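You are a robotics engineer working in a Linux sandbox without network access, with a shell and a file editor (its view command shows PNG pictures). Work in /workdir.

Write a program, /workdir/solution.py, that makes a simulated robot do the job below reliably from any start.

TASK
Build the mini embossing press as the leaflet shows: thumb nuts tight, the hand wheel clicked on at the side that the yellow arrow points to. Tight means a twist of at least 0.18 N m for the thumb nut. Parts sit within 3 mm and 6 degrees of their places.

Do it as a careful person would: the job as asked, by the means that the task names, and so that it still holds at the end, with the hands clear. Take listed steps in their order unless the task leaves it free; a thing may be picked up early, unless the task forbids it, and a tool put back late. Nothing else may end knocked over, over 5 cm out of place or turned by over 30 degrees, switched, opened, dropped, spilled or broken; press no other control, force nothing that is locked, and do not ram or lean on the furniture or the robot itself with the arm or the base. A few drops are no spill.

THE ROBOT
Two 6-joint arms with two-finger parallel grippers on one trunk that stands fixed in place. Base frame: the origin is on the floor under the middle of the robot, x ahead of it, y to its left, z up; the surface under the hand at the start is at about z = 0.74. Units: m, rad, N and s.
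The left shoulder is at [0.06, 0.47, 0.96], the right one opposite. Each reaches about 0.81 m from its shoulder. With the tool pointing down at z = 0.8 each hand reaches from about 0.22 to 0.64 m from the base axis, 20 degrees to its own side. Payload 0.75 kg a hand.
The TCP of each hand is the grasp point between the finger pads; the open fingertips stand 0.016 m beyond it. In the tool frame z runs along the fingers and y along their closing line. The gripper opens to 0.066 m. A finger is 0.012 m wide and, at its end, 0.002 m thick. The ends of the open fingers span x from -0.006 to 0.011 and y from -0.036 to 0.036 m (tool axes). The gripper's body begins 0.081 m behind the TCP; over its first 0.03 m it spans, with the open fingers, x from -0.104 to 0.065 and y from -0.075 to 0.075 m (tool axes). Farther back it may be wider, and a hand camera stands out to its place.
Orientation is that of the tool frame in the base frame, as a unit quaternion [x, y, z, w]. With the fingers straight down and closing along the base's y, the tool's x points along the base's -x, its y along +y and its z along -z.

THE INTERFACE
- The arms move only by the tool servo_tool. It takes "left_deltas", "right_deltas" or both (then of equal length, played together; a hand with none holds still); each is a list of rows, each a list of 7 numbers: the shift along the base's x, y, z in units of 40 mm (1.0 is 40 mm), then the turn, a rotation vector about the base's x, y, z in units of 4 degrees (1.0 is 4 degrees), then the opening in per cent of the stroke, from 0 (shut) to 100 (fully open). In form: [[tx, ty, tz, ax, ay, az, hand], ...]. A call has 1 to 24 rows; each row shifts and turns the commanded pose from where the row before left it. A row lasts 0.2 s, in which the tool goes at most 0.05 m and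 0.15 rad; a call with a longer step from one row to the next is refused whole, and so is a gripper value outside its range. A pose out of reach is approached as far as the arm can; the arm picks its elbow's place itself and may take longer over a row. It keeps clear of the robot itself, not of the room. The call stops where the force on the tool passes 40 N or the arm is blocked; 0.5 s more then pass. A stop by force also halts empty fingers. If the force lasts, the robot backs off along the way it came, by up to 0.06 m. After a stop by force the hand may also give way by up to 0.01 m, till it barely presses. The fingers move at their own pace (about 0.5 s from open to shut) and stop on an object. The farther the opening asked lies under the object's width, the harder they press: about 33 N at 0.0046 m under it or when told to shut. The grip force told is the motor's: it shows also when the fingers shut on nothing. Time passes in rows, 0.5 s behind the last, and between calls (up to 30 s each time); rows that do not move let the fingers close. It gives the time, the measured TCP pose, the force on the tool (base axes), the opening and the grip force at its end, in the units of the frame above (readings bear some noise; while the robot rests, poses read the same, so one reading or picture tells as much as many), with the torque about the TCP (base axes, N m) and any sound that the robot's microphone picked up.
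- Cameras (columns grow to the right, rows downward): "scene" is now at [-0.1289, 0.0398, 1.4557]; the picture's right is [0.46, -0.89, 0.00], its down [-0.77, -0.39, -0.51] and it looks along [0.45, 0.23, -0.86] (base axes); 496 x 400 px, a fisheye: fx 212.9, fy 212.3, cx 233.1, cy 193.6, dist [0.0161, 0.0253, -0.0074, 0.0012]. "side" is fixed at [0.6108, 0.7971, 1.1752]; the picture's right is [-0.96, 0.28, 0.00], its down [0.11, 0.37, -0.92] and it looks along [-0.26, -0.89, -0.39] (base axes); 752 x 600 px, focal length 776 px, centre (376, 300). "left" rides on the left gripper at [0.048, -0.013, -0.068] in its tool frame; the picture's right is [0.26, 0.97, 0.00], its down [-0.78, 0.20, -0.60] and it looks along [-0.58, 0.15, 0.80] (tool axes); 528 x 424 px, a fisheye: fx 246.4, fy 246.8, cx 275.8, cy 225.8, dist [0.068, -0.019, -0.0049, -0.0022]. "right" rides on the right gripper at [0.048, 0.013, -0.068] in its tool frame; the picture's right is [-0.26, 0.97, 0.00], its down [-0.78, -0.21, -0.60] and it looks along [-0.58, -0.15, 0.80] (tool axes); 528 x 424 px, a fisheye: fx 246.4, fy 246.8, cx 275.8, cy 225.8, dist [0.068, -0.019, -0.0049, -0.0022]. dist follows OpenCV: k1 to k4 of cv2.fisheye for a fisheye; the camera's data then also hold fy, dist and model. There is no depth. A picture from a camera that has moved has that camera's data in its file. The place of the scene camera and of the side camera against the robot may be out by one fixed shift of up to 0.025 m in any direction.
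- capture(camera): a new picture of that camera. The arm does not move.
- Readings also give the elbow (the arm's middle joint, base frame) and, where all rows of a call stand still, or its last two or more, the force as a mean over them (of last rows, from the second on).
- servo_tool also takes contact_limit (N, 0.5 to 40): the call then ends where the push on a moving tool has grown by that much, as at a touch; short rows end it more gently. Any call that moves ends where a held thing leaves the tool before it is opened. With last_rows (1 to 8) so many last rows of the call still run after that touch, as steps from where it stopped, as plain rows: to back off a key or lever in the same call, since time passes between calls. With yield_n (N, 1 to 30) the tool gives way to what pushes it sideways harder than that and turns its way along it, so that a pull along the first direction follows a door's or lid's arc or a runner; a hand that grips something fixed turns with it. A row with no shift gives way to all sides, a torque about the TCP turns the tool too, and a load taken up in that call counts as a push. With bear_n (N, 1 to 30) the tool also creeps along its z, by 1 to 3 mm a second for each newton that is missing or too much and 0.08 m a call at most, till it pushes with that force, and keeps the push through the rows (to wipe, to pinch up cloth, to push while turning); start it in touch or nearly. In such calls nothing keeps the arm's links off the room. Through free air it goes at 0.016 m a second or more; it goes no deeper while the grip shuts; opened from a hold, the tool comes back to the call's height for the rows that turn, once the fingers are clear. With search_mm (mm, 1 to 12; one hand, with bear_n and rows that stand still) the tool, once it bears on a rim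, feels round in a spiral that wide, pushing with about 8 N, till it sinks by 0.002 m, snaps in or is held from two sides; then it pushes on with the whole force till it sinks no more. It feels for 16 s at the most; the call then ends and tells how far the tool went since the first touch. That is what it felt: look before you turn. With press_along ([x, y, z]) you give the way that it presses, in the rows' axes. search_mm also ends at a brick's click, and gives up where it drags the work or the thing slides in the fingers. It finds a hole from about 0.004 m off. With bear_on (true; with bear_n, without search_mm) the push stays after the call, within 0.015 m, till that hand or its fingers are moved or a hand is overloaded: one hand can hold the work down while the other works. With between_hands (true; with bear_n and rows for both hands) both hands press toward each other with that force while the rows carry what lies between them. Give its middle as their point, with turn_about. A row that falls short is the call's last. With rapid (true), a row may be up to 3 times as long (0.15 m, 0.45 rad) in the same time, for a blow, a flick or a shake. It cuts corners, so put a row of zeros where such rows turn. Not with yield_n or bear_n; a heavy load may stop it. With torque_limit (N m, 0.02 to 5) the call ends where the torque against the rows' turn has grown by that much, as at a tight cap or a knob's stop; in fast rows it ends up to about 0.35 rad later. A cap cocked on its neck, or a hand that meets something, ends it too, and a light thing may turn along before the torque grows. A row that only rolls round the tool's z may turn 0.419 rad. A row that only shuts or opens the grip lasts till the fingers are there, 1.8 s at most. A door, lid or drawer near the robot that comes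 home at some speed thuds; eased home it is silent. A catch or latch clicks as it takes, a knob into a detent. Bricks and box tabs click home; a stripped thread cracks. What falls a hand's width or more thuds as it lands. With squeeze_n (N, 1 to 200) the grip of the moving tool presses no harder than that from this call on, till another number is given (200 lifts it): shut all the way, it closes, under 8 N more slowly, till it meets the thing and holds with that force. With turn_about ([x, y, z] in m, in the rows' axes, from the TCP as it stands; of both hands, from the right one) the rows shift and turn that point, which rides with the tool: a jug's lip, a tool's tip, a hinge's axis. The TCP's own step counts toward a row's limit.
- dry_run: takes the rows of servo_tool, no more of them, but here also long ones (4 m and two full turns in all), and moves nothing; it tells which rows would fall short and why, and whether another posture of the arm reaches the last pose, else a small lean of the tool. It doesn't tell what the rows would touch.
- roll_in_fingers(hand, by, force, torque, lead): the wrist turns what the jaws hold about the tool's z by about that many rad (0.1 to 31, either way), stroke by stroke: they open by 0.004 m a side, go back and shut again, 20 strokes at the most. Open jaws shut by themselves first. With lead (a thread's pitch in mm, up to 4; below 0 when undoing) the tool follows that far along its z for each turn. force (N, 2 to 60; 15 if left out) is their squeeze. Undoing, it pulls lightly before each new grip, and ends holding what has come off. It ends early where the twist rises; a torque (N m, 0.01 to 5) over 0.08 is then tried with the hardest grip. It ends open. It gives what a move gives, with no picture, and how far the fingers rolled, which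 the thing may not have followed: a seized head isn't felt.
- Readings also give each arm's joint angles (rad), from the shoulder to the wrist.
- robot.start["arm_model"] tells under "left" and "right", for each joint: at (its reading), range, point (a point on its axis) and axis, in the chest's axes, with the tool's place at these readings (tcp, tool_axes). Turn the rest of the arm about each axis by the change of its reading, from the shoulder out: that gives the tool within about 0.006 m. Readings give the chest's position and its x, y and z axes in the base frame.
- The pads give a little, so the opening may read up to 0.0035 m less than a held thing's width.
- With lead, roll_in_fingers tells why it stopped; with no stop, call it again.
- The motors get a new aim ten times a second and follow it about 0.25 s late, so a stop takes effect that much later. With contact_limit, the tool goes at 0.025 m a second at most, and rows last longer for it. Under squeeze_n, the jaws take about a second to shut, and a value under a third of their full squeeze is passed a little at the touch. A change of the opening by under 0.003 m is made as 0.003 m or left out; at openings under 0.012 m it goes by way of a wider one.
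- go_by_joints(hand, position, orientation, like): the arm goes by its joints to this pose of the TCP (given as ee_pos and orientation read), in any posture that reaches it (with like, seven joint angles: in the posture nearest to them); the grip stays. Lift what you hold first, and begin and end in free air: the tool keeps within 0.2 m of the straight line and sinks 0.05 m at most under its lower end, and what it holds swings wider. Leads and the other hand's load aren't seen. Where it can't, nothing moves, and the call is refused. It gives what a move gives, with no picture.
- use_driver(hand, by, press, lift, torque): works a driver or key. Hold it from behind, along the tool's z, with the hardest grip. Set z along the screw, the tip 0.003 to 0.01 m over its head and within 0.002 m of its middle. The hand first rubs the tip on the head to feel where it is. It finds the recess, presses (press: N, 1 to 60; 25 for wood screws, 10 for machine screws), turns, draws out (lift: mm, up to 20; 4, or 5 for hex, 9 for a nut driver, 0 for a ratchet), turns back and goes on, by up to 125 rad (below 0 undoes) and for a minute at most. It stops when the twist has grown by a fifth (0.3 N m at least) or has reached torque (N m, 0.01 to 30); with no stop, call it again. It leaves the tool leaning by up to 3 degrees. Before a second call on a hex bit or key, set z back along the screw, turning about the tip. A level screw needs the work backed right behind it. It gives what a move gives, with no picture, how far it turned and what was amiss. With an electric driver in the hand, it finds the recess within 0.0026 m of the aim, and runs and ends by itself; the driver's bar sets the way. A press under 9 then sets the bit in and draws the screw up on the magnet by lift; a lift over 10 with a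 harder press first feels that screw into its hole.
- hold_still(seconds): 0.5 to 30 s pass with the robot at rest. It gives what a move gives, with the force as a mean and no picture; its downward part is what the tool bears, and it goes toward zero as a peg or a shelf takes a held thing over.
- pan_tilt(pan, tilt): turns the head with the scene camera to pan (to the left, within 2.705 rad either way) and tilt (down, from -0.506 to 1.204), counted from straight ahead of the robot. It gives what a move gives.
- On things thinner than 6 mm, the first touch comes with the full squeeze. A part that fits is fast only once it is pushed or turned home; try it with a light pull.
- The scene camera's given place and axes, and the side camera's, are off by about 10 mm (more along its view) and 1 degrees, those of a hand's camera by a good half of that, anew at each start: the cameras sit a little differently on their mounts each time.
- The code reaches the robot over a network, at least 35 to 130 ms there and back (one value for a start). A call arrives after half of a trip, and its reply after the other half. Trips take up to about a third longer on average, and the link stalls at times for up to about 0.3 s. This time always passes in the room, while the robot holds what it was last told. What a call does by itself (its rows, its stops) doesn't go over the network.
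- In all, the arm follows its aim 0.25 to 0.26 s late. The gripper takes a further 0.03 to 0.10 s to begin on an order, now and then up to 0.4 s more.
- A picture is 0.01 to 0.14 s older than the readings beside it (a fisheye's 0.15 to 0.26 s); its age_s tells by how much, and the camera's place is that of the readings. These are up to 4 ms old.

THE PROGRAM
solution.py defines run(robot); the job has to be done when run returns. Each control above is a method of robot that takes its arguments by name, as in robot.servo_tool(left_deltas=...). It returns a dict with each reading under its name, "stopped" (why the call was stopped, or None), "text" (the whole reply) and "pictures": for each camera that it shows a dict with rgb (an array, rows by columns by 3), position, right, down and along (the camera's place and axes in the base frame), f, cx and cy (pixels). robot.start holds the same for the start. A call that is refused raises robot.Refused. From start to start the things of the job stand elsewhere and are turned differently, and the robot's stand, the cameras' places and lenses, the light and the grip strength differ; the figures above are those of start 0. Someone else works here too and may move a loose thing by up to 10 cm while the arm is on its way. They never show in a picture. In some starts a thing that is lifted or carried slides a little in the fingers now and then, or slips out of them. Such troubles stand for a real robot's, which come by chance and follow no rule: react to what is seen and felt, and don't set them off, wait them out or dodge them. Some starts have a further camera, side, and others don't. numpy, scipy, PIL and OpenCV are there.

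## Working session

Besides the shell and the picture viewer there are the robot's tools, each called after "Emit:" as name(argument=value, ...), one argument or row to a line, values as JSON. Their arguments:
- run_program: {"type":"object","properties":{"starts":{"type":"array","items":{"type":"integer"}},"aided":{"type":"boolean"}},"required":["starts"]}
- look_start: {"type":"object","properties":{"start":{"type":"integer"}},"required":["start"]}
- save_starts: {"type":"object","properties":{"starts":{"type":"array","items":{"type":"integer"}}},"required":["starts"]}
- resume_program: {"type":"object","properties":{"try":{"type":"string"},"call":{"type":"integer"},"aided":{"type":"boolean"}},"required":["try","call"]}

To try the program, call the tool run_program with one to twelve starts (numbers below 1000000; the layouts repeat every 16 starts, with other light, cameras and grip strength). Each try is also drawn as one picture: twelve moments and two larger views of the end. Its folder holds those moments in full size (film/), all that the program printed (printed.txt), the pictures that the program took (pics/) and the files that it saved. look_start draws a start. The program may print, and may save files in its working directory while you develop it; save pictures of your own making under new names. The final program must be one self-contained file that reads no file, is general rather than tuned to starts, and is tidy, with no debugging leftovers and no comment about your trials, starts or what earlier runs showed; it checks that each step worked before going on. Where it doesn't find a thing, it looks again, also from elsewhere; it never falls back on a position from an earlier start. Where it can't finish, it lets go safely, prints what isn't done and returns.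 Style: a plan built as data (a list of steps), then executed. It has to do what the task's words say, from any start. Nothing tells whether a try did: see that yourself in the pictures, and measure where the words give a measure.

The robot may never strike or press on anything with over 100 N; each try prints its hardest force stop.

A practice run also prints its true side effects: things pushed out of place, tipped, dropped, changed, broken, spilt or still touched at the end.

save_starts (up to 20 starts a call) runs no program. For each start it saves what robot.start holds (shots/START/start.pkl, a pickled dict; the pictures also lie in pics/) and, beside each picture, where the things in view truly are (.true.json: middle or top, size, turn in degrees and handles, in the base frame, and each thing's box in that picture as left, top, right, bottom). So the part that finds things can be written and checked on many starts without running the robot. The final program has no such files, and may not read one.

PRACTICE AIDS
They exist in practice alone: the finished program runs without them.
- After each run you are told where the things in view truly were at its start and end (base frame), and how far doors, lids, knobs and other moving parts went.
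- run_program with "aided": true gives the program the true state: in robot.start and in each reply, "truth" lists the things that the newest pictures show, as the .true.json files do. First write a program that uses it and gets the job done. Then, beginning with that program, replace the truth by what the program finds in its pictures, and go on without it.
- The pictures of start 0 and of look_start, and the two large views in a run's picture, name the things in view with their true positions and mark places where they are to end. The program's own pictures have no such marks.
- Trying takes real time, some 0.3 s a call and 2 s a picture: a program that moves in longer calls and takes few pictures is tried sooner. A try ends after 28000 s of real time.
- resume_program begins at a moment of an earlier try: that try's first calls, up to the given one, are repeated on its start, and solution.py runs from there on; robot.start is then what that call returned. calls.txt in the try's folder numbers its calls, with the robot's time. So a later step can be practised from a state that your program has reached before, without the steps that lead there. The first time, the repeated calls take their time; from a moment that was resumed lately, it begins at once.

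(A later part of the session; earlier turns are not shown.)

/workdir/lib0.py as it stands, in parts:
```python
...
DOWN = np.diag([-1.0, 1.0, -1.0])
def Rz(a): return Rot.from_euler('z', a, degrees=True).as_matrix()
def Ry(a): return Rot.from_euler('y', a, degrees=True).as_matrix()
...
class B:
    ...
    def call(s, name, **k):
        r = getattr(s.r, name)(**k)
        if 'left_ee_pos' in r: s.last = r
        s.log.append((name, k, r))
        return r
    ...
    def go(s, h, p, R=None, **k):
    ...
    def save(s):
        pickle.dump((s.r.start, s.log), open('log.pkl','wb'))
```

```bash
cd /workdir; cat > mont.py <<'EOF'
import sys
from PIL import Image, ImageDraw
# usage: mont.py out cols scale rot files...
out,cols,scale,rot=sys.argv[1],int(sys.argv[2]),float(sys.argv[3]),int(sys.argv[4])
ims=[]
for f in sys.argv[5:]:
    im=Image.open(f).convert('RGB').rotate(rot,expand=True)
    im=im.resize((int(im.width*scale),int(im.height*scale)),Image.BICUBIC)
    ImageDraw.Draw(im).text((3,3),f.split('/')[-1],fill=(255,255,0))
    ims.append(im)
w=max(i.width for i in ims);h=max(i.height for i in ims)
W=Image.new('RGB',(w*cols,h*((len(ims)+cols-1)//cols)))
for i,im in enumerate(ims): W.paste(im,((i%cols)*w,(i//cols)*h))
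W.save(out)
EOF
python3 mont.py v/a.png 2 1.8 180 runs/003_start0/pics/003_left.png runs/003_start0/pics/006_left.png
```

```text
(no output)
```

View /workdir/v/a.png

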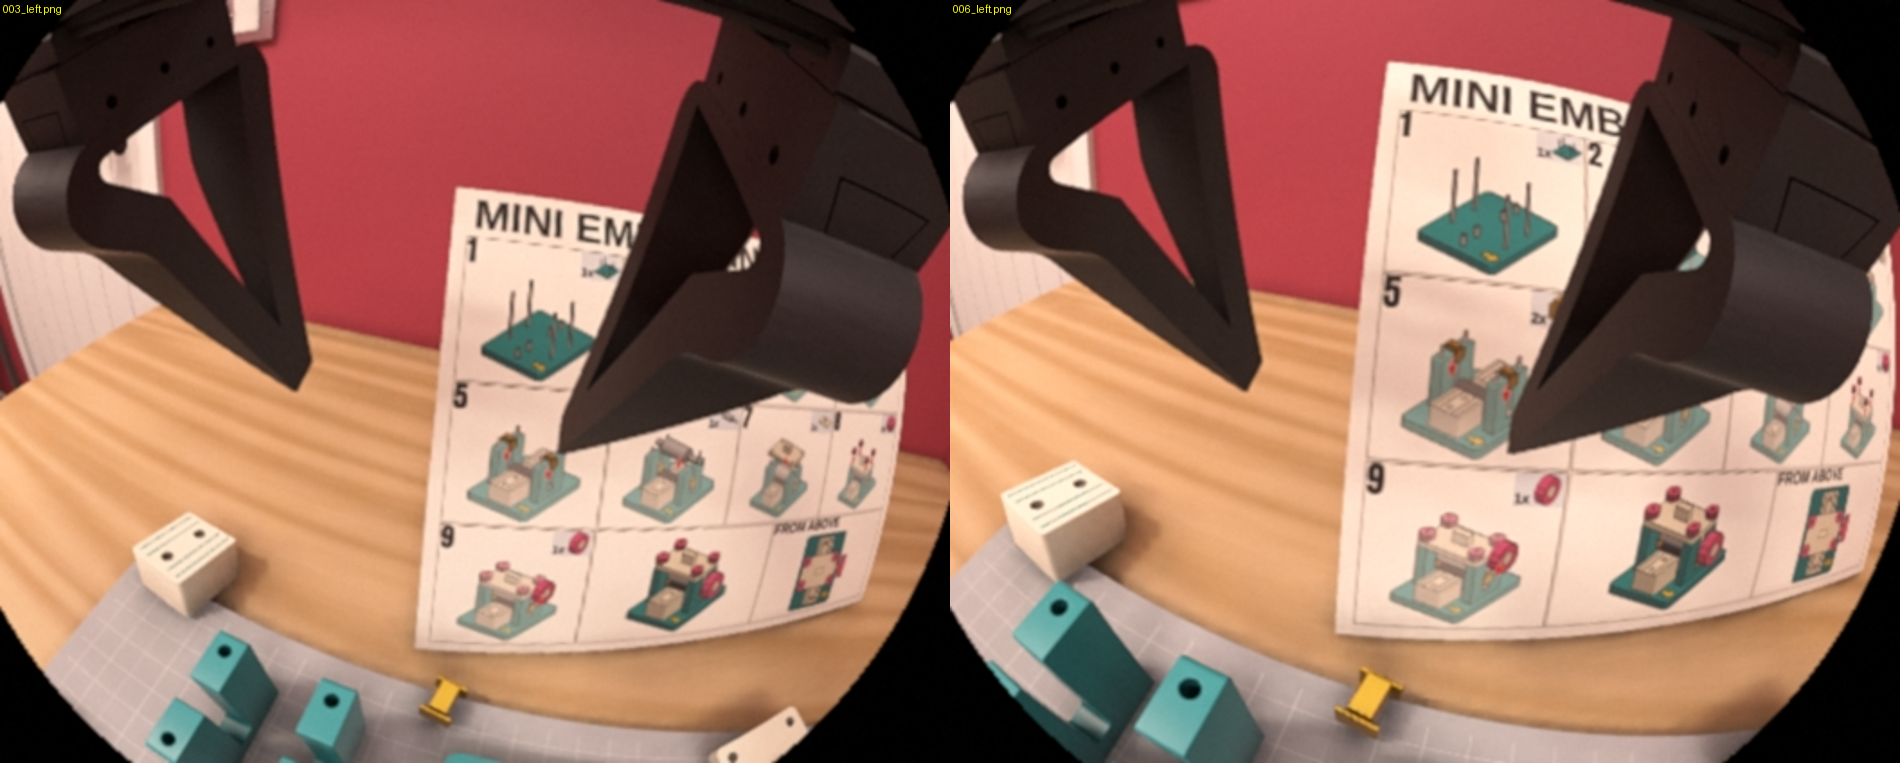

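```bash
cd /workdir; cat lib0.py > solution.py; cat >> solution.py <<'EOF'
def run(robot):
    b = B(robot)
    r=b.go('right',[0.35,-0.35,1.0],DOWN)
    b.go('left',[0.5,0.15,1.02],Rz(-25)@Ry(-50)@DOWN)
    for y in (0.12,0.05,-0.02):
        for (x,z,t) in ((0.62,1.04,-45),(0.60,0.96,-45),(0.58,0.90,-35)):
            b.go('left',[x,y,z],Rz(-25)@Ry(t)@DOWN)
            r=b.call('capture',camera='left')
    b.go('left',[0.5,0.15,1.02],Rz(-25)@Ry(-50)@DOWN)
    b.go('left',[0.35,0.35,1.0],DOWN)
    b.go('right',[0.5,-0.1,1.02],Rz(25)@Ry(-50)@DOWN)
    for y in (-0.08,-0.01):
        for (x,z,t) in ((0.62,1.04,-45),(0.60,0.96,-45),(0.58,0.90,-35)):
            b.go('right',[x,y,z],Rz(25)@Ry(t)@DOWN)
            r=b.call('capture',camera='right')
    b.save()
EOF
```

```text
(no output)
```

Emit:
run_program(
  starts=[10],
  aided=true,
)

```text
start 10: the program ran to its end; ended at 31 s after 35 calls; force stops 0; side effects: none; picture: runs/004_start10/film.png
truly, at the start (base frame, m): side frame middle [0.485, 0.155, 0.788], turned -90.0 degrees; bearing block middle [0.373, 0.271, 0.761], turned 150.0 degrees; feed bed middle [0.567, 0.332, 0.765], turned 130.0 degrees; side frame middle [0.485, 0.213, 0.788], turned -90.0 degrees; bearing block middle [0.556, 0.18, 0.761], turned -151.0 degrees; feed bed middle [0.468, -0.307, 0.765], turned -116.0 degrees; rubber roller middle [0.299, 0.225, 0.765], turned 4.0 degrees; steel roller middle [0.299, -0.166, 0.765], turned 4.0 degrees; top bridge middle [0.529, -0.109, 0.772], turned -160.0 degrees; thumb nut middle [0.272, 0.012, 0.756], turned 41.0 degrees; thumb nut middle [0.264, -0.054, 0.756], turned 9.0 degrees; thumb nut middle [0.373, -0.071, 0.756], turned -147.0 degrees; thumb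 nut middle [0.347, -0.155, 0.756], turned -113.0 degrees; hand wheel middle [0.375, -0.239, 0.775], turned 14.0 degrees; press base middle [0.435, 0.03, 0.805], turned -90.0 degrees; grey project board middle [0.4, 0.03, 0.753], turned -90.0 degrees
truly, at the end (base frame, m): side frame middle [0.485, 0.155, 0.788], turned -90.0 degrees; bearing block middle [0.373, 0.271, 0.761], turned 150.0 degrees; feed bed middle [0.567, 0.332, 0.765], turned 130.0 degrees; side frame middle [0.485, 0.213, 0.788], turned -90.0 degrees; bearing block middle [0.556, 0.18, 0.761], turned -151.0 degrees; feed bed middle [0.468, -0.307, 0.765], turned -116.0 degrees; rubber roller middle [0.299, 0.225, 0.765], turned 4.0 degrees; steel roller middle [0.299, -0.166, 0.765], turned 4.0 degrees; top bridge middle [0.529, -0.109, 0.772], turned -160.0 degrees; thumb nut middle [0.272, 0.012, 0.756], turned 41.0 degrees; thumb nut middle [0.264, -0.054, 0.756], turned 9.0 degrees; thumb nut middle [0.373, -0.071, 0.756], turned -147.0 degrees; thumb nut middle [0.347, -0.155, 0.756], turned -113.0 degrees; hand wheel middle [0.375, -0.239, 0.775], turned 14.0 degrees; press leaflet middle [0.74, -0.014, 0.873], turned -80.0 degrees; press base middle [0.435, 0.03, 0.805], turned -90.0 degrees
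go right [ 0.35 -0.35  1.  ] -> [ 0.35   -0.3479  1.0027] err [0.  2.1 2.7] rot [ 0.3  0.5 -0.1] None [8.2, 3.9, 1.0] []
go left [0.5  0.15 1.02] -> [0.5002 0.1527 1.0191] err [ 0.2  2.7 -0.9] rot [-0.2  0.4 -0.1] None [-0.5, 0.9, 2.6] []
go left [0.62 0.12 1.04] -> [0.6197 0.1187 1.0344] err [-0.3 -1.3 -5.6] rot [-0.1 -0.2 -0. ] None [-11.8, 6.6, -3.5] []
go left [0.6  0.12 0.96] -> [0.6005 0.1209 0.9446] err [  0.5   0.9 -15.4] rot [ 1.1  1.5 -0.1] None [12.9, -8.9, -2.1] []
go left [0.58 0.12 0.9 ] -> [0.5808 0.1199 0.9232] err [ 0.8 -0.1 23.2] rot [-1.4 -2.2  0. ] None [-1.1, -0.4, 2.0] []
go left [0.62 0.05 1.04] -> [0.6193 0.0491 1.0334] err [-0.7 -0.9 -6.6] rot [ 0.4  0.6 -0. ] None [-6.5, 6.5, -2.2] []
go left [0.6  0.05 0.96] -> [0.5988 0.0506 0.9358] err [ -1.2   0.6 -24.2] rot [1.7 1.8 0.1] None [14.2, -12.1, -2.0] []
go left [0.58 0.05 0.9 ] -> [0.5812 0.0493 0.9283] err [ 1.2 -0.7 28.3] rot [-1.9 -2.2  0.1] None [-4.6, 3.6, 2.0] []
go left [ 0.62 -0.02  1.04] -> [0.6006 0.0146 0.9803] err [-19.4  34.6 -59.7] rot [1.2 3.7 0. ] None [-3.4, 4.5, 0.1] []
go left [ 0.6  -0.02  0.96] -> [0.5963 0.0044 0.9529] err [-3.7 24.4 -7.1] rot [2.4 4.2 0.2] None [-0.5, 0.3, -0.5] []
go left [ 0.58 -0.02  0.9 ] -> [ 0.5897 -0.0011  0.9387] err [ 9.7 18.9 38.7] rot [-1.1 -3.7 -0.4] None [-14.8, 15.3, -1.7] []
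go left [0.5  0.15 1.02] -> [0.5049 0.1442 1.0292] err [ 4.9 -5.8  9.2] rot [-1.3 -0.8  0.3] None [7.2, -6.5, -0.8] []
go left [0.35 0.35 1.  ] -> [0.3494 0.351  1.0099] err [-0.6  1.   9.9] rot [ 0.  -1.3  0.1] None [7.5, -3.0, 1.1] []
go right [ 0.5  -0.1   1.02] -> [ 0.4992 -0.1035  1.015 ] err [-0.8 -3.5 -5. ] rot [-0.5  0.5  0.2] None [-5.8, -6.7, 0.6] []
go right [ 0.62 -0.08  1.04] -> [ 0.6223 -0.0774  1.0387] err [ 2.3  2.6 -1.3] rot [ 0.5 -0.4  0.2] None [-12.0, -8.6, -3.5] []
go right [ 0.6  -0.08  0.96] -> [ 0.5994 -0.0798  0.944 ] err [ -0.6   0.2 -16. ] rot [-0.8  1.3  0. ] None [13.7, 10.9, -1.5] []
go right [ 0.58 -0.08  0.9 ] -> [ 0.5805 -0.0797  0.9232] err [ 0.5  0.3 23.2] rot [ 1.3 -2.  -0.4] None [-2.1, -1.6, 2.4] []
go right [ 0.62 -0.01  1.04] -> [ 0.6087 -0.0302  0.9968] err [-11.3 -20.2 -43.2] rot [-1.8  2.9  0.2] None [-7.3, -7.3, -1.9] []
go right [ 0.6  -0.01  0.96] -> [ 0.5989 -0.0084  0.9462] err [ -1.1   1.6 -13.8] rot [-0.7  0.9  0.1] None [15.3, 16.6, 0.1] []
go right [ 0.58 -0.01  0.9 ] -> [ 0.5807 -0.0127  0.9197] err [ 0.7 -2.7 19.7] rot [ 1.  -1.4 -0.3] None [-12.2, -12.1, -1.4] []
```

```bash
cd /workdir; ls runs/004_start10/pics/*.png; python3 mont.py v/a.png 4 0.9 180 $(ls runs/004_start10/pics/*.png | grep -v 000_)
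```

```text
runs/004_start10/pics/000_left.png
runs/004_start10/pics/000_right.png
runs/004_start10/pics/000_scene.png
runs/004_start10/pics/000_side.png
runs/004_start10/pics/005_left.png
runs/004_start10/pics/007_left.png
runs/004_start10/pics/009_left.png
runs/004_start10/pics/011_left.png
runs/004_start10/pics/014_left.png
runs/004_start10/pics/016_left.png
runs/004_start10/pics/018_left.png
runs/004_start10/pics/020_left.png
runs/004_start10/pics/022_left.png
runs/004_start10/pics/029_right.png
runs/004_start10/pics/031_right.png
runs/004_start10/pics/033_right.png
runs/004_start10/pics/036_right.png
runs/004_start10/pics/038_right.png
runs/004_start10/pics/040_right.png
```

View /workdir/v/a.png

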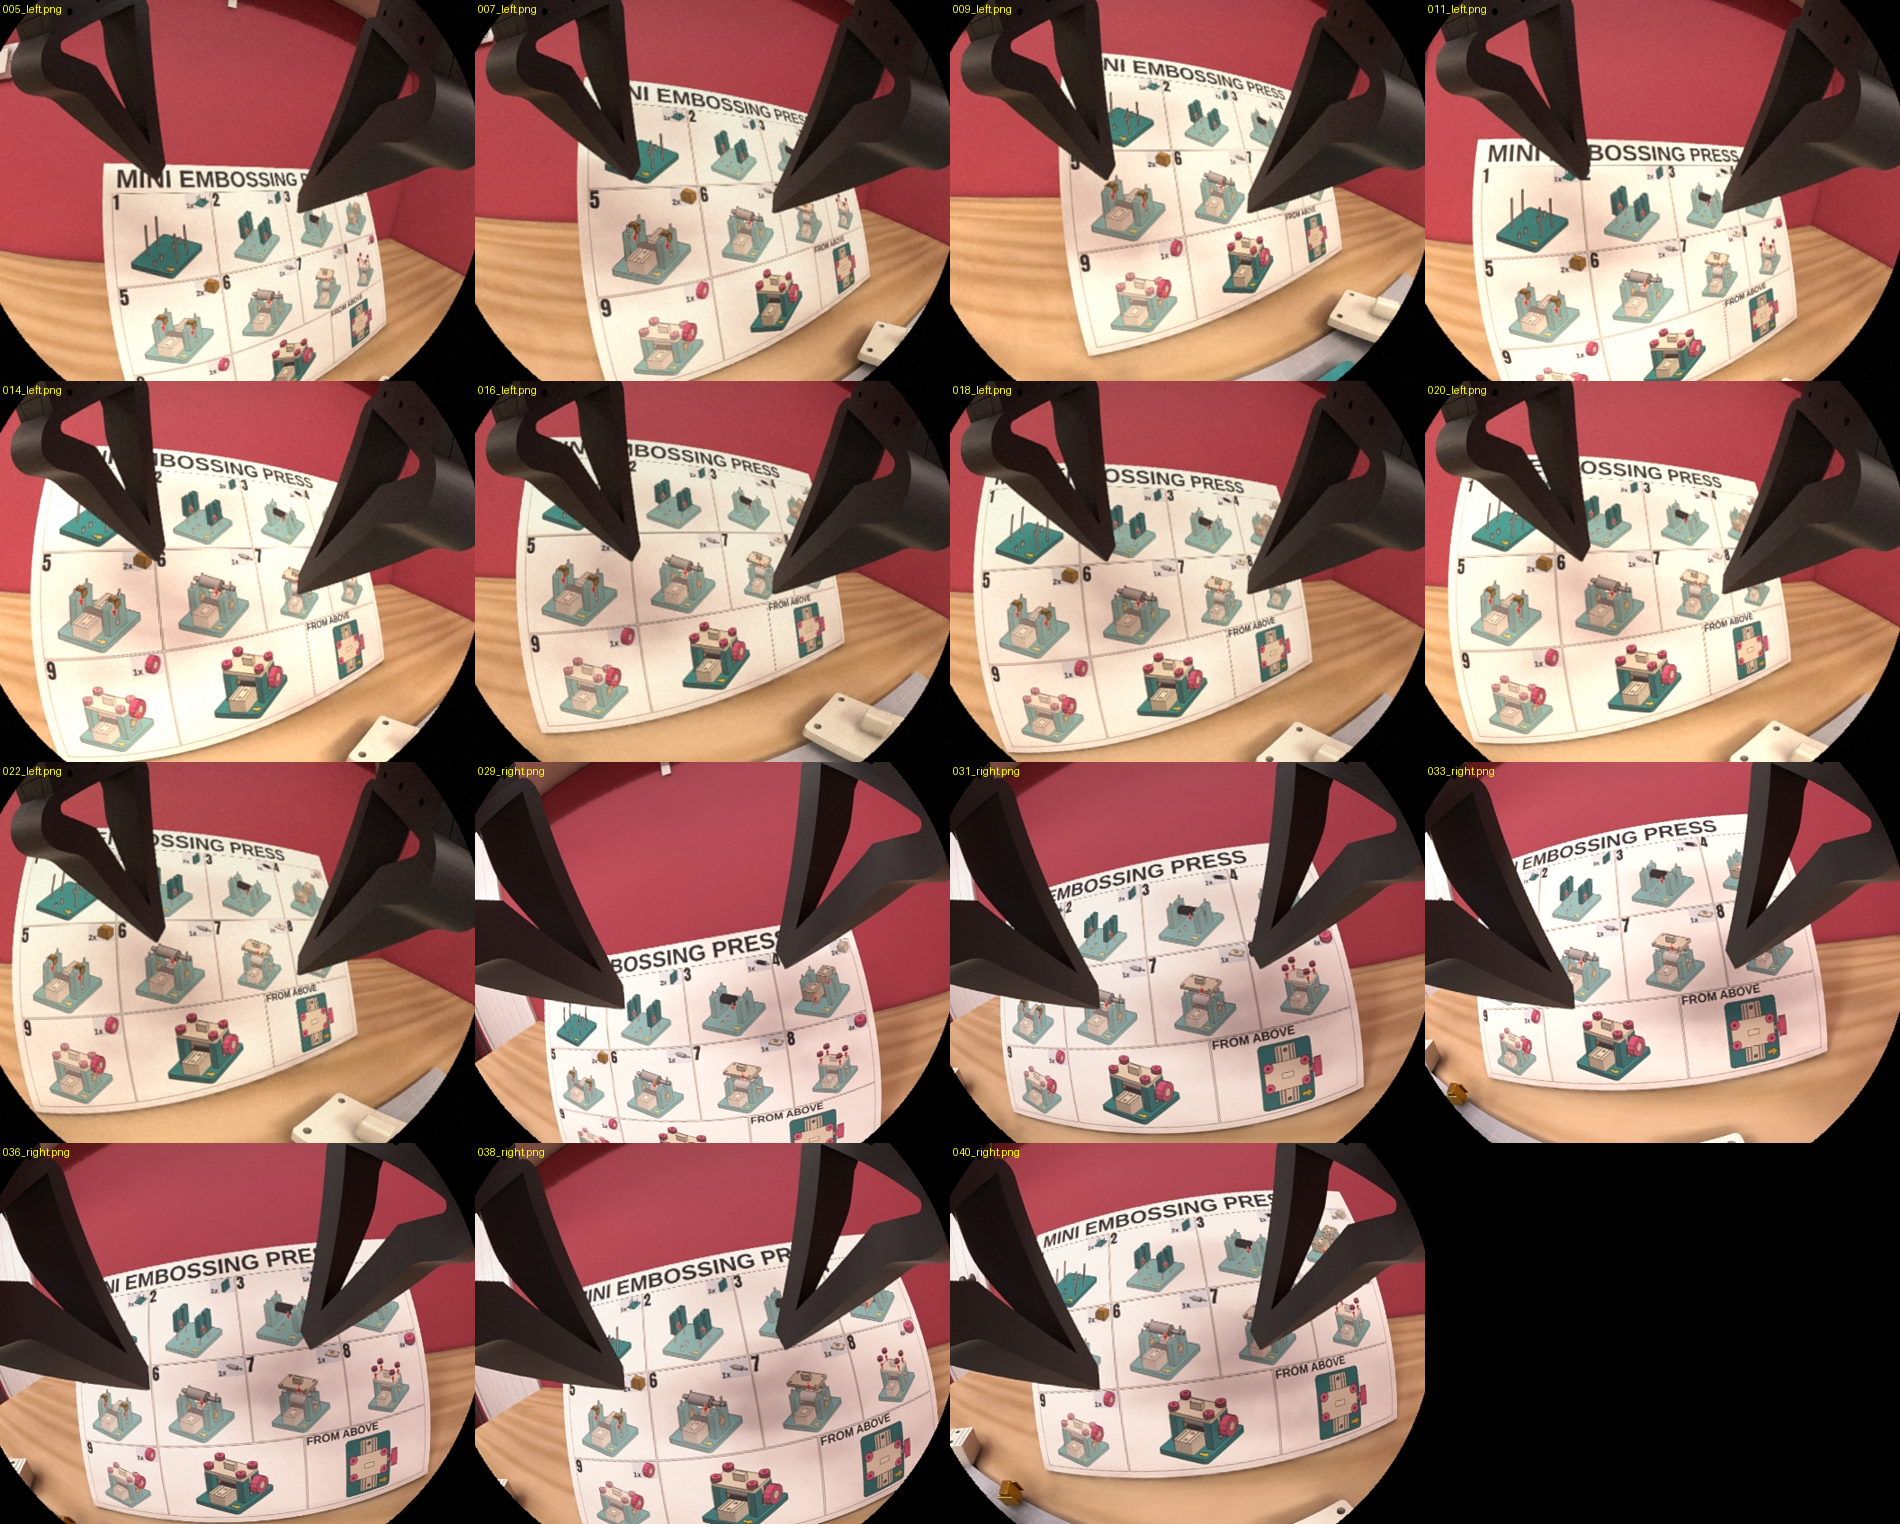

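```bash
cd /workdir; python3 -c "
from PIL import Image
P='runs/004_start10/pics/'
def c(f,x,y,s=60):
    im=Image.open(P+f).rotate(180); return im.crop((x-s,y-s,x+s,y+s)).resize((600,600),Image.LANCZOS)
L=[c('038_right.png',245,205),c('031_right.png',258,180),c('029_right.png',385,250),c('014_left.png',115,255),c('038_right.png',258,300),c('036_right.png',335,285),c('014_left.png',130,368),c('040_right.png',280,315),c('031_right.png',378,345)]
W=Image.new('RGB',(1800,1800))
for i,im in enumerate(L): W.paste(im,((i%3)*600,(i//3)*600))
W.save('v/a.png')
"
```

```text
(no output)
```

View /workdir/v/a.png

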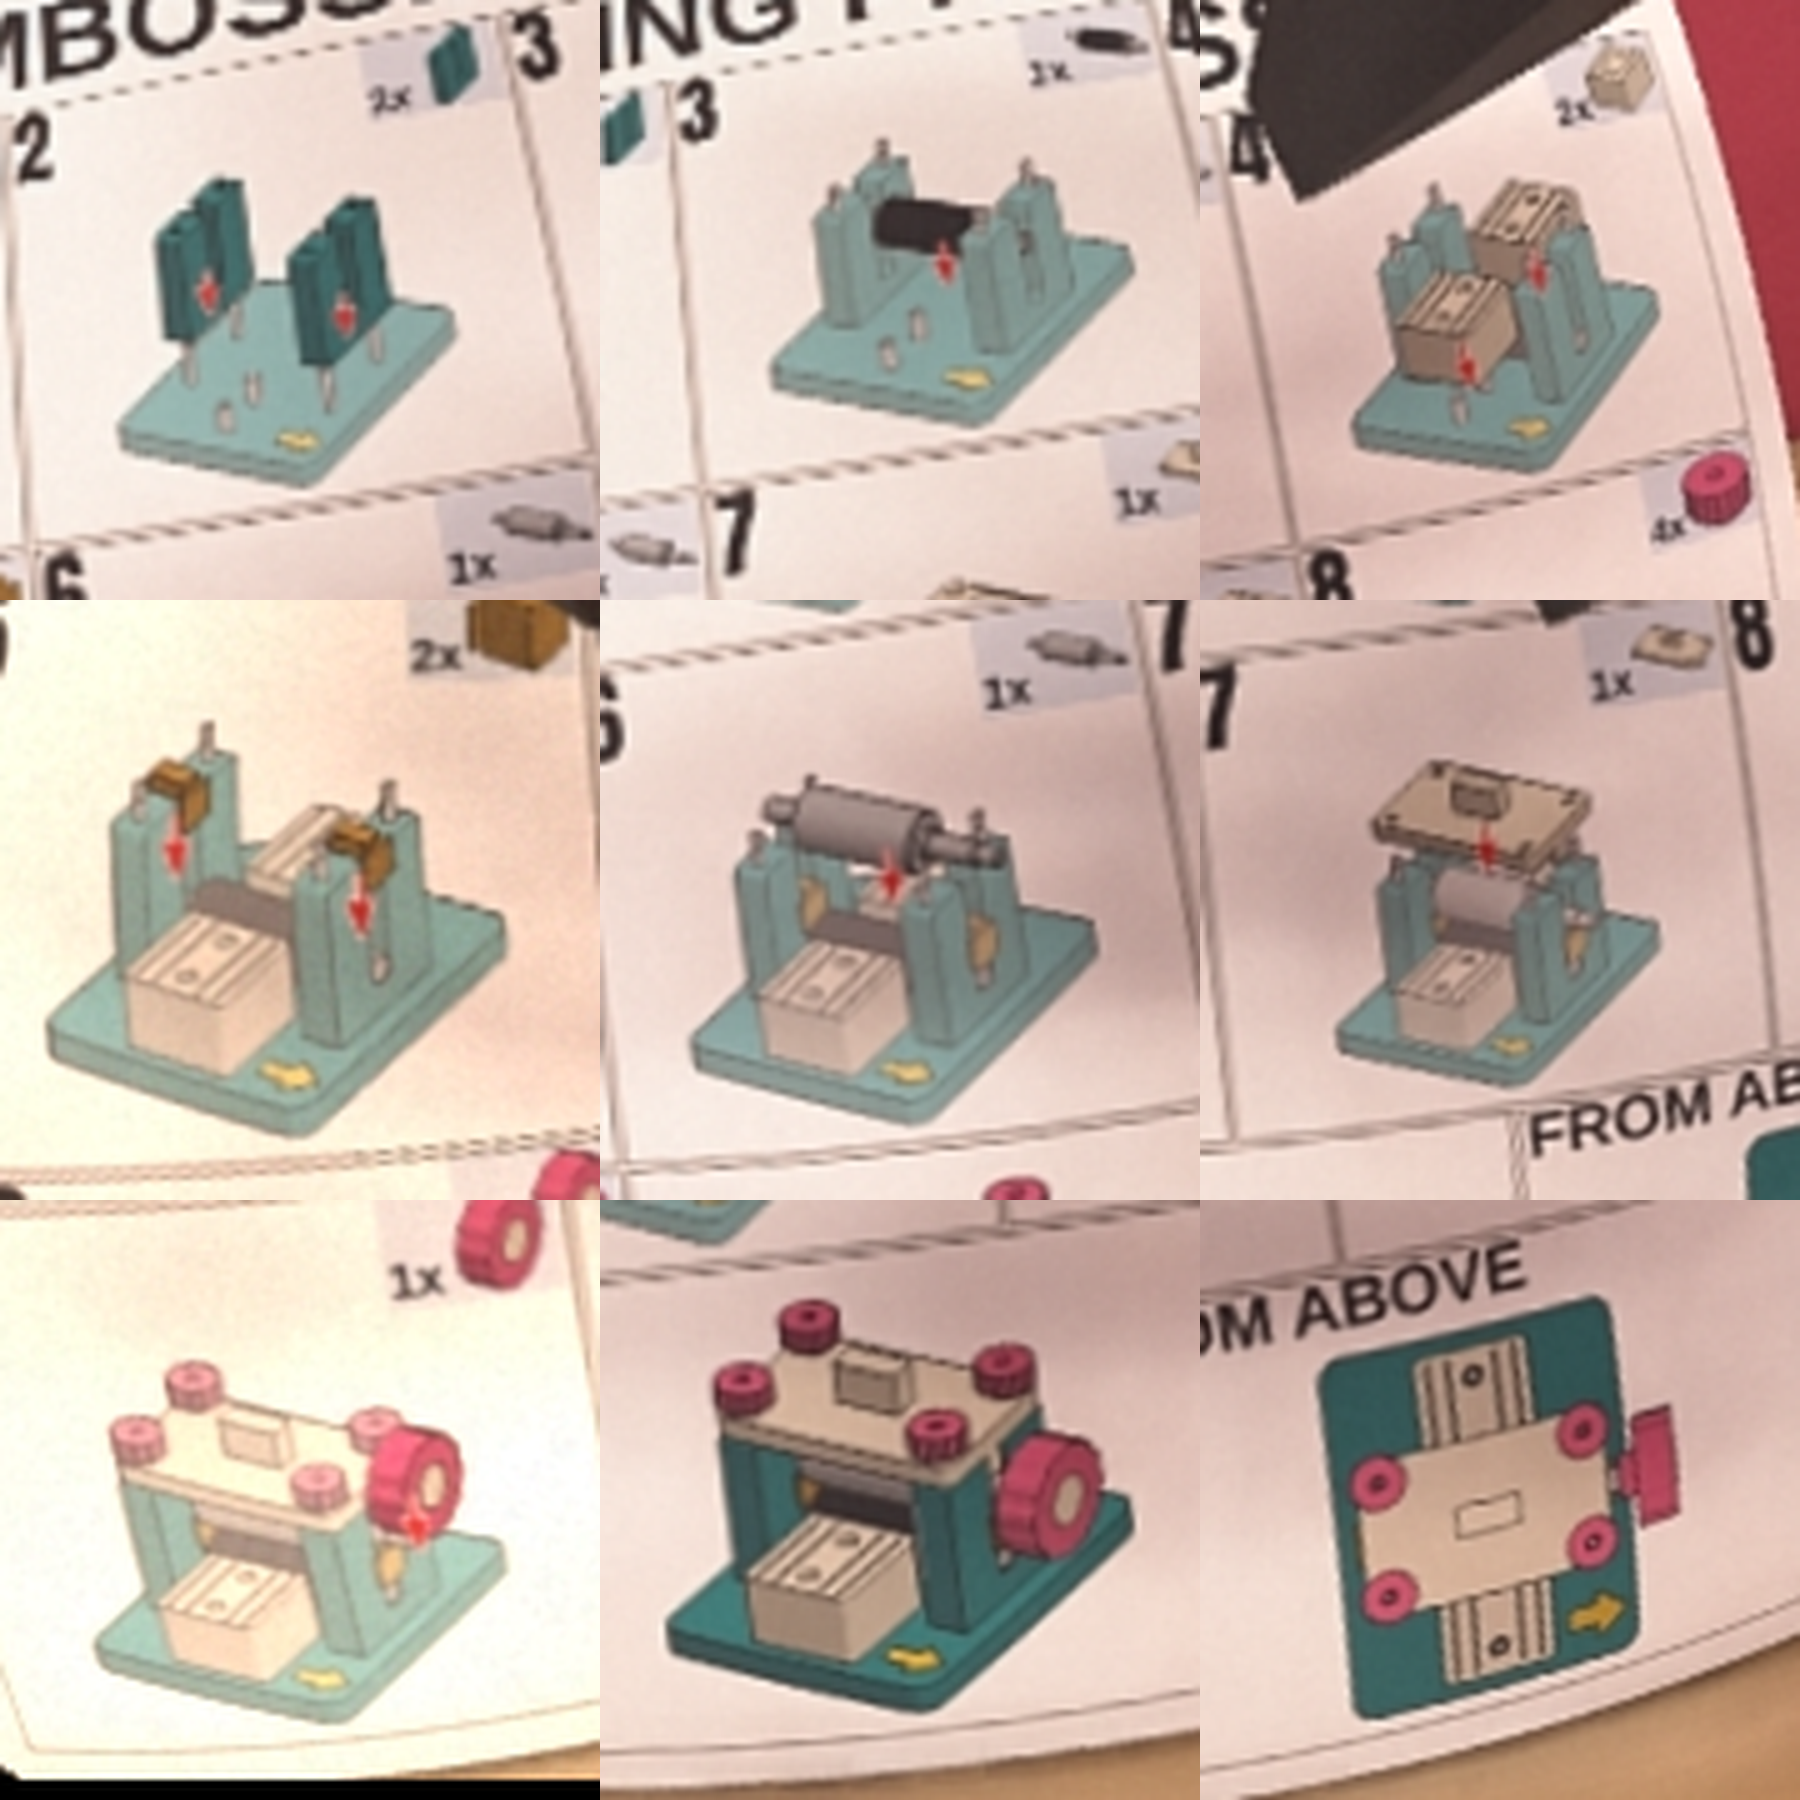

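View /workdir/runs/004_start10/film.png

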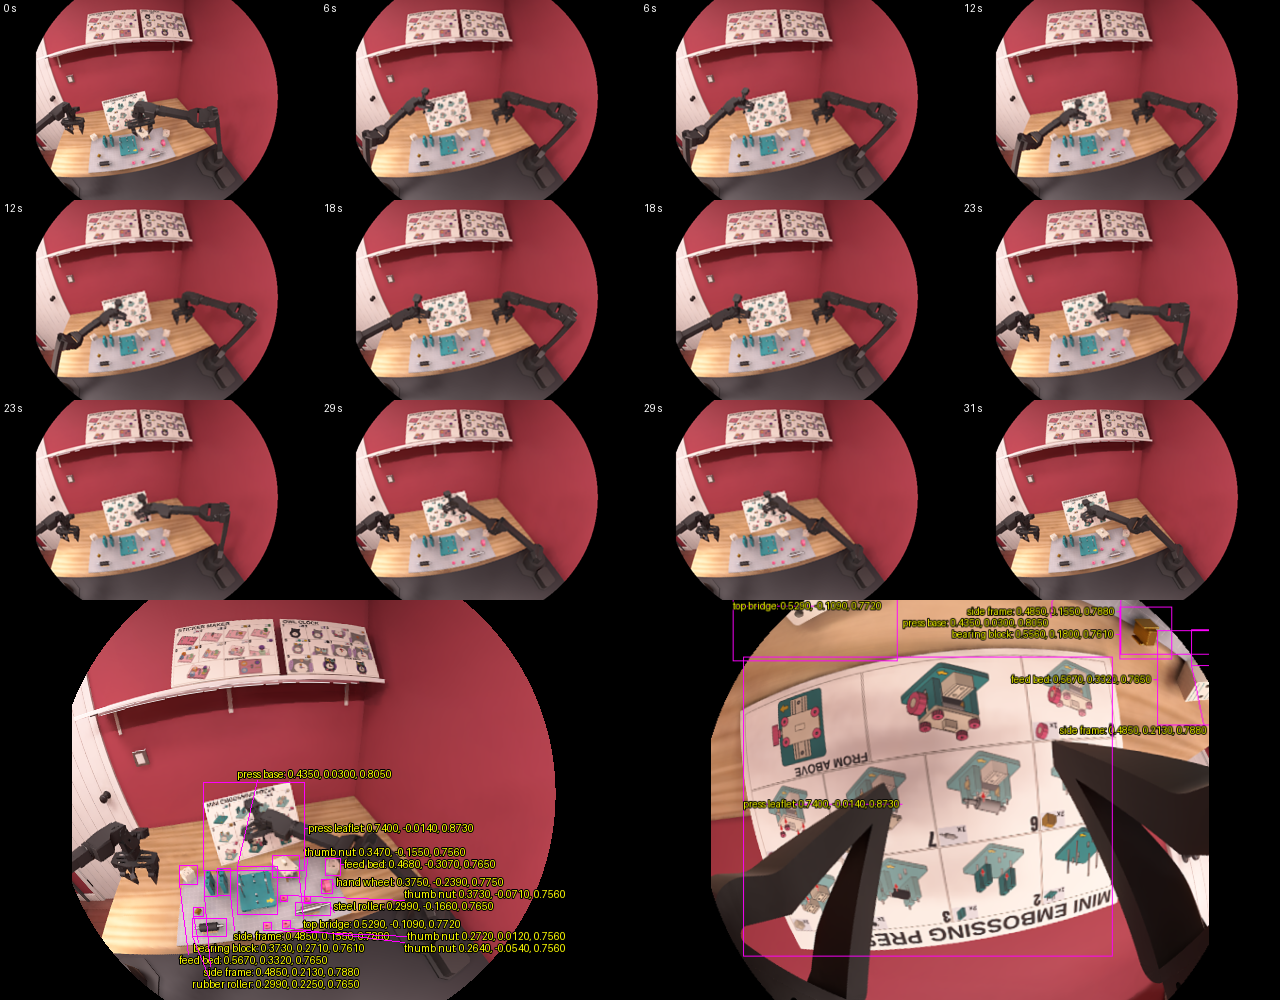

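```bash
cd /workdir; python3 -c "
from PIL import Image
print(Image.open('runs/004_start10/film/05_'+'' if 0 else __import__('glob').glob('runs/004_start10/film/05*')[0]).size)
ims=[Image.open(f'shots/{s}/pics/000_side.png') for s in (5,6,7,8,9,10)]
W=Image.new('RGB',(752*3,1200))
for i,im in enumerate(ims): W.paste(im,((i%3)*752,(i//3)*600))
W.save('v/a.png')
import pickle
st,log=pickle.load(open('runs/004_start10/log.pkl','rb'))
print(log[3][2]['truth'])
print(log[2][2]['truth'])
print({k:v for k,v in log[3][2]['pictures']['left'].items() if k!='rgb'})
"
```

```text
(640, 400)
[{'name': 'side frame', 'centre': [0.485, 0.155, 0.788], 'size': [0.018, 0.074, 0.078], 'yaw': -90.0, 'tilt': 0, 'foot_top_z': [0.749, 0.827]}, {'name': 'bearing block', 'centre': [0.373, 0.271, 0.761], 'size': [0.024, 0.021, 0.025], 'yaw': 150.0, 'tilt': 0, 'foot_top_z': [0.749, 0.774]}, {'name': 'feed bed', 'centre': [0.567, 0.332, 0.765], 'size': [0.052, 0.058, 0.035], 'yaw': 130.0, 'tilt': 13, 'foot_top_z': [0.74, 0.791]}, {'name': 'side frame', 'centre': [0.485, 0.213, 0.788], 'size': [0.018, 0.074, 0.078], 'yaw': -90.0, 'tilt': 0, 'foot_top_z': [0.749, 0.827]}, {'name': 'bearing block', 'centre': [0.556, 0.18, 0.761], 'size': [0.024, 0.021, 0.025], 'yaw': -151.0, 'tilt': 0, 'foot_top_z': [0.749, 0.774]}, {'name': 'feed bed', 'centre': [0.468, -0.307, 0.765], 'size': [0.052, 0.058, 0.035], 'yaw': -116.0, 'tilt': 14, 'foot_top_z': [0.74, 0.791]}, {'name': 'rubber roller', 'centre': [0.299, 0.225, 0.765], 'size': [0.032, 0.032, 0.112], 'yaw': 4.0, 'tilt': 90, 'foot_top_z': [0.748, 0.782]}, {'name': 'steel roller', 'centre': [0.299, -0.166, 0.765], 'size': [0.032, 0.032, 0.133], 'yaw': 4.0, 'tilt': 90, 'foot_top_z': [0.747, 0.782]}, {'name': 'top bridge', 'centre': [0.529, -0.109, 0.772], 'size':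 [0.116, 0.074, 0.044], 'yaw': -160.0, 'tilt': 11, 'foot_top_z': [0.737, 0.807]}, {'name': 'thumb nut', 'centre': [0.272, 0.012, 0.756], 'size': [0.026, 0.026, 0.015], 'yaw': 41.0, 'tilt': 0, 'foot_top_z': [0.749, 0.764]}, {'name': 'thumb nut', 'centre': [0.264, -0.054, 0.756], 'size': [0.026, 0.026, 0.015], 'yaw': 9.0, 'tilt': 0, 'foot_top_z': [0.749, 0.764]}, {'name': 'thumb nut', 'centre': [0.373, -0.071, 0.756], 'size': [0.026, 0.026, 0.015], 'yaw': -147.0, 'tilt': 0, 'foot_top_z': [0.749, 0.764]}, {'name': 'thumb nut', 'centre': [0.347, -0.155, 0.756], 'size': [0.026, 0.026, 0.015], 'yaw': -113.0, 'tilt': 0, 'foot_top_z': [0.749, 0.764]}, {'name': 'hand wheel', 'centre': [0.375, -0.239, 0.775], 'size': [0.052, 0.052, 0.028], 'yaw': 14.0, 'tilt': 90, 'foot_top_z': [0.749, 0.801]}, {'name': 'press leaflet', 'centre': [0.74, -0.014, 0.873], 'size': [0.42, 0.193, 0.265], 'yaw': -80.0, 'tilt': 0, 'foot_top_z': [0.74, 1.005]}, {'name': 'press base', 'centre': [0.435, 0.03, 0.805], 'size': [0.136, 0.172, 0.111], 'yaw': -90.0, 'tilt': 0, 'foot_top_z': [0.749, 0.86]}]
[{'name': 'side frame', 'centre': [0.485, 0.155, 0.788], 'size': [0.018, 0.074, 0.078], 'yaw': -90.0, 'tilt': 0, 'foot_top_z': [0.749, 0.827]}, {'name': 'bearing block', 'centre': [0.373, 0.271, 0.761], 'size': [0.024, 0.021, 0.025], 'yaw': 150.0, 'tilt': 0, 'foot_top_z': [0.749, 0.774]}, {'name': 'feed bed', 'centre': [0.567, 0.332, 0.765], 'size': [0.052, 0.058, 0.035], 'yaw': 130.0, 'tilt': 13, 'foot_top_z': [0.74, 0.791]}, {'name': 'side frame', 'centre': [0.485, 0.213, 0.788], 'size': [0.018, 0.074, 0.078], 'yaw': -90.0, 'tilt': 0, 'foot_top_z': [0.749, 0.827]}, {'name': 'bearing block', 'centre': [0.556, 0.18, 0.761], 'size': [0.024, 0.021, 0.025], 'yaw': -151.0, 'tilt': 0, 'foot_top_z': [0.749, 0.774]},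 {'name': 'feed bed', 'centre': [0.468, -0.307, 0.765], 'size': [0.052, 0.058, 0.035], 'yaw': -116.0, 'tilt': 14, 'foot_top_z': [0.74, 0.791]}, {'name': 'rubber roller', 'centre': [0.299, 0.225, 0.765], 'size': [0.032, 0.032, 0.112], 'yaw': 4.0, 'tilt': 90, 'foot_top_z': [0.748, 0.782]}, {'name': 'steel roller', 'centre': [0.299, -0.166, 0.765], 'size': [0.032, 0.032, 0.133], 'yaw': 4.0, 'tilt': 90, 'foot_top_z': [0.747, 0.782]}, {'name': 'top bridge', 'centre': [0.529, -0.109, 0.772], 'size': [0.116, 0.074, 0.044], 'yaw': -160.0, 'tilt': 11, 'foot_top_z': [0.737, 0.807]}, {'name': 'thumb nut', 'centre': [0.272, 0.012, 0.756], 'size': [0.026, 0.026, 0.015], 'yaw': 41.0, 'tilt': 0, 'foot_top_z': [0.749, 0.764]}, {'name': 'thumb nut', 'centre': [0.264, -0.054, 0.756], 'size': [0.026, 0.026, 0.015], 'yaw': 9.0, 'tilt': 0, 'foot_top_z': [0.749, 0.764]}, {'name': 'thumb nut', 'centre': [0.373, -0.071, 0.756], 'size': [0.026, 0.026, 0.015], 'yaw': -147.0, 'tilt': 0, 'foot_top_z': [0.749, 0.764]}, {'name': 'thumb nut', 'centre': [0.347, -0.155, 0.756], 'size': [0.026, 0.026, 0.015], 'yaw': -113.0, 'tilt': 0, 'foot_top_z': [0.749, 0.764]}, {'name': 'hand wheel', 'centre': [0.375, -0.239, 0.775], 'size': [0.052, 0.052, 0.028], 'yaw': 14.0, 'tilt': 90, 'foot_top_z': [0.749, 0.801]}, {'name': 'press leaflet', 'centre': [0.74, -0.014, 0.873], 'size': [0.42, 0.193, 0.265], 'yaw': -80.0, 'tilt': 0, 'foot_top_z': [0.74, 1.005]}, {'name': 'press base', 'centre': [0.435, 0.03, 0.805], 'size': [0.136, 0.172, 0.111], 'yaw': -90.0, 'tilt': 0, 'foot_top_z': [0.749, 0.86]}]
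{'position': array([0.54  , 0.1422, 1.0485]), 'right': array([ 0.2452,  0.9525, -0.1807]), 'down': array([0.1986, 0.1331, 0.971 ]), 'along': array([ 0.9489, -0.274 , -0.1564]), 'f': 246.4, 'cx': 275.8, 'cy': 225.8, 'fy': 246.8, 'dist': array([ 0.068 , -0.019 , -0.0049, -0.0022]), 'model': 'fisheye', 'age_s': 0.226}
```

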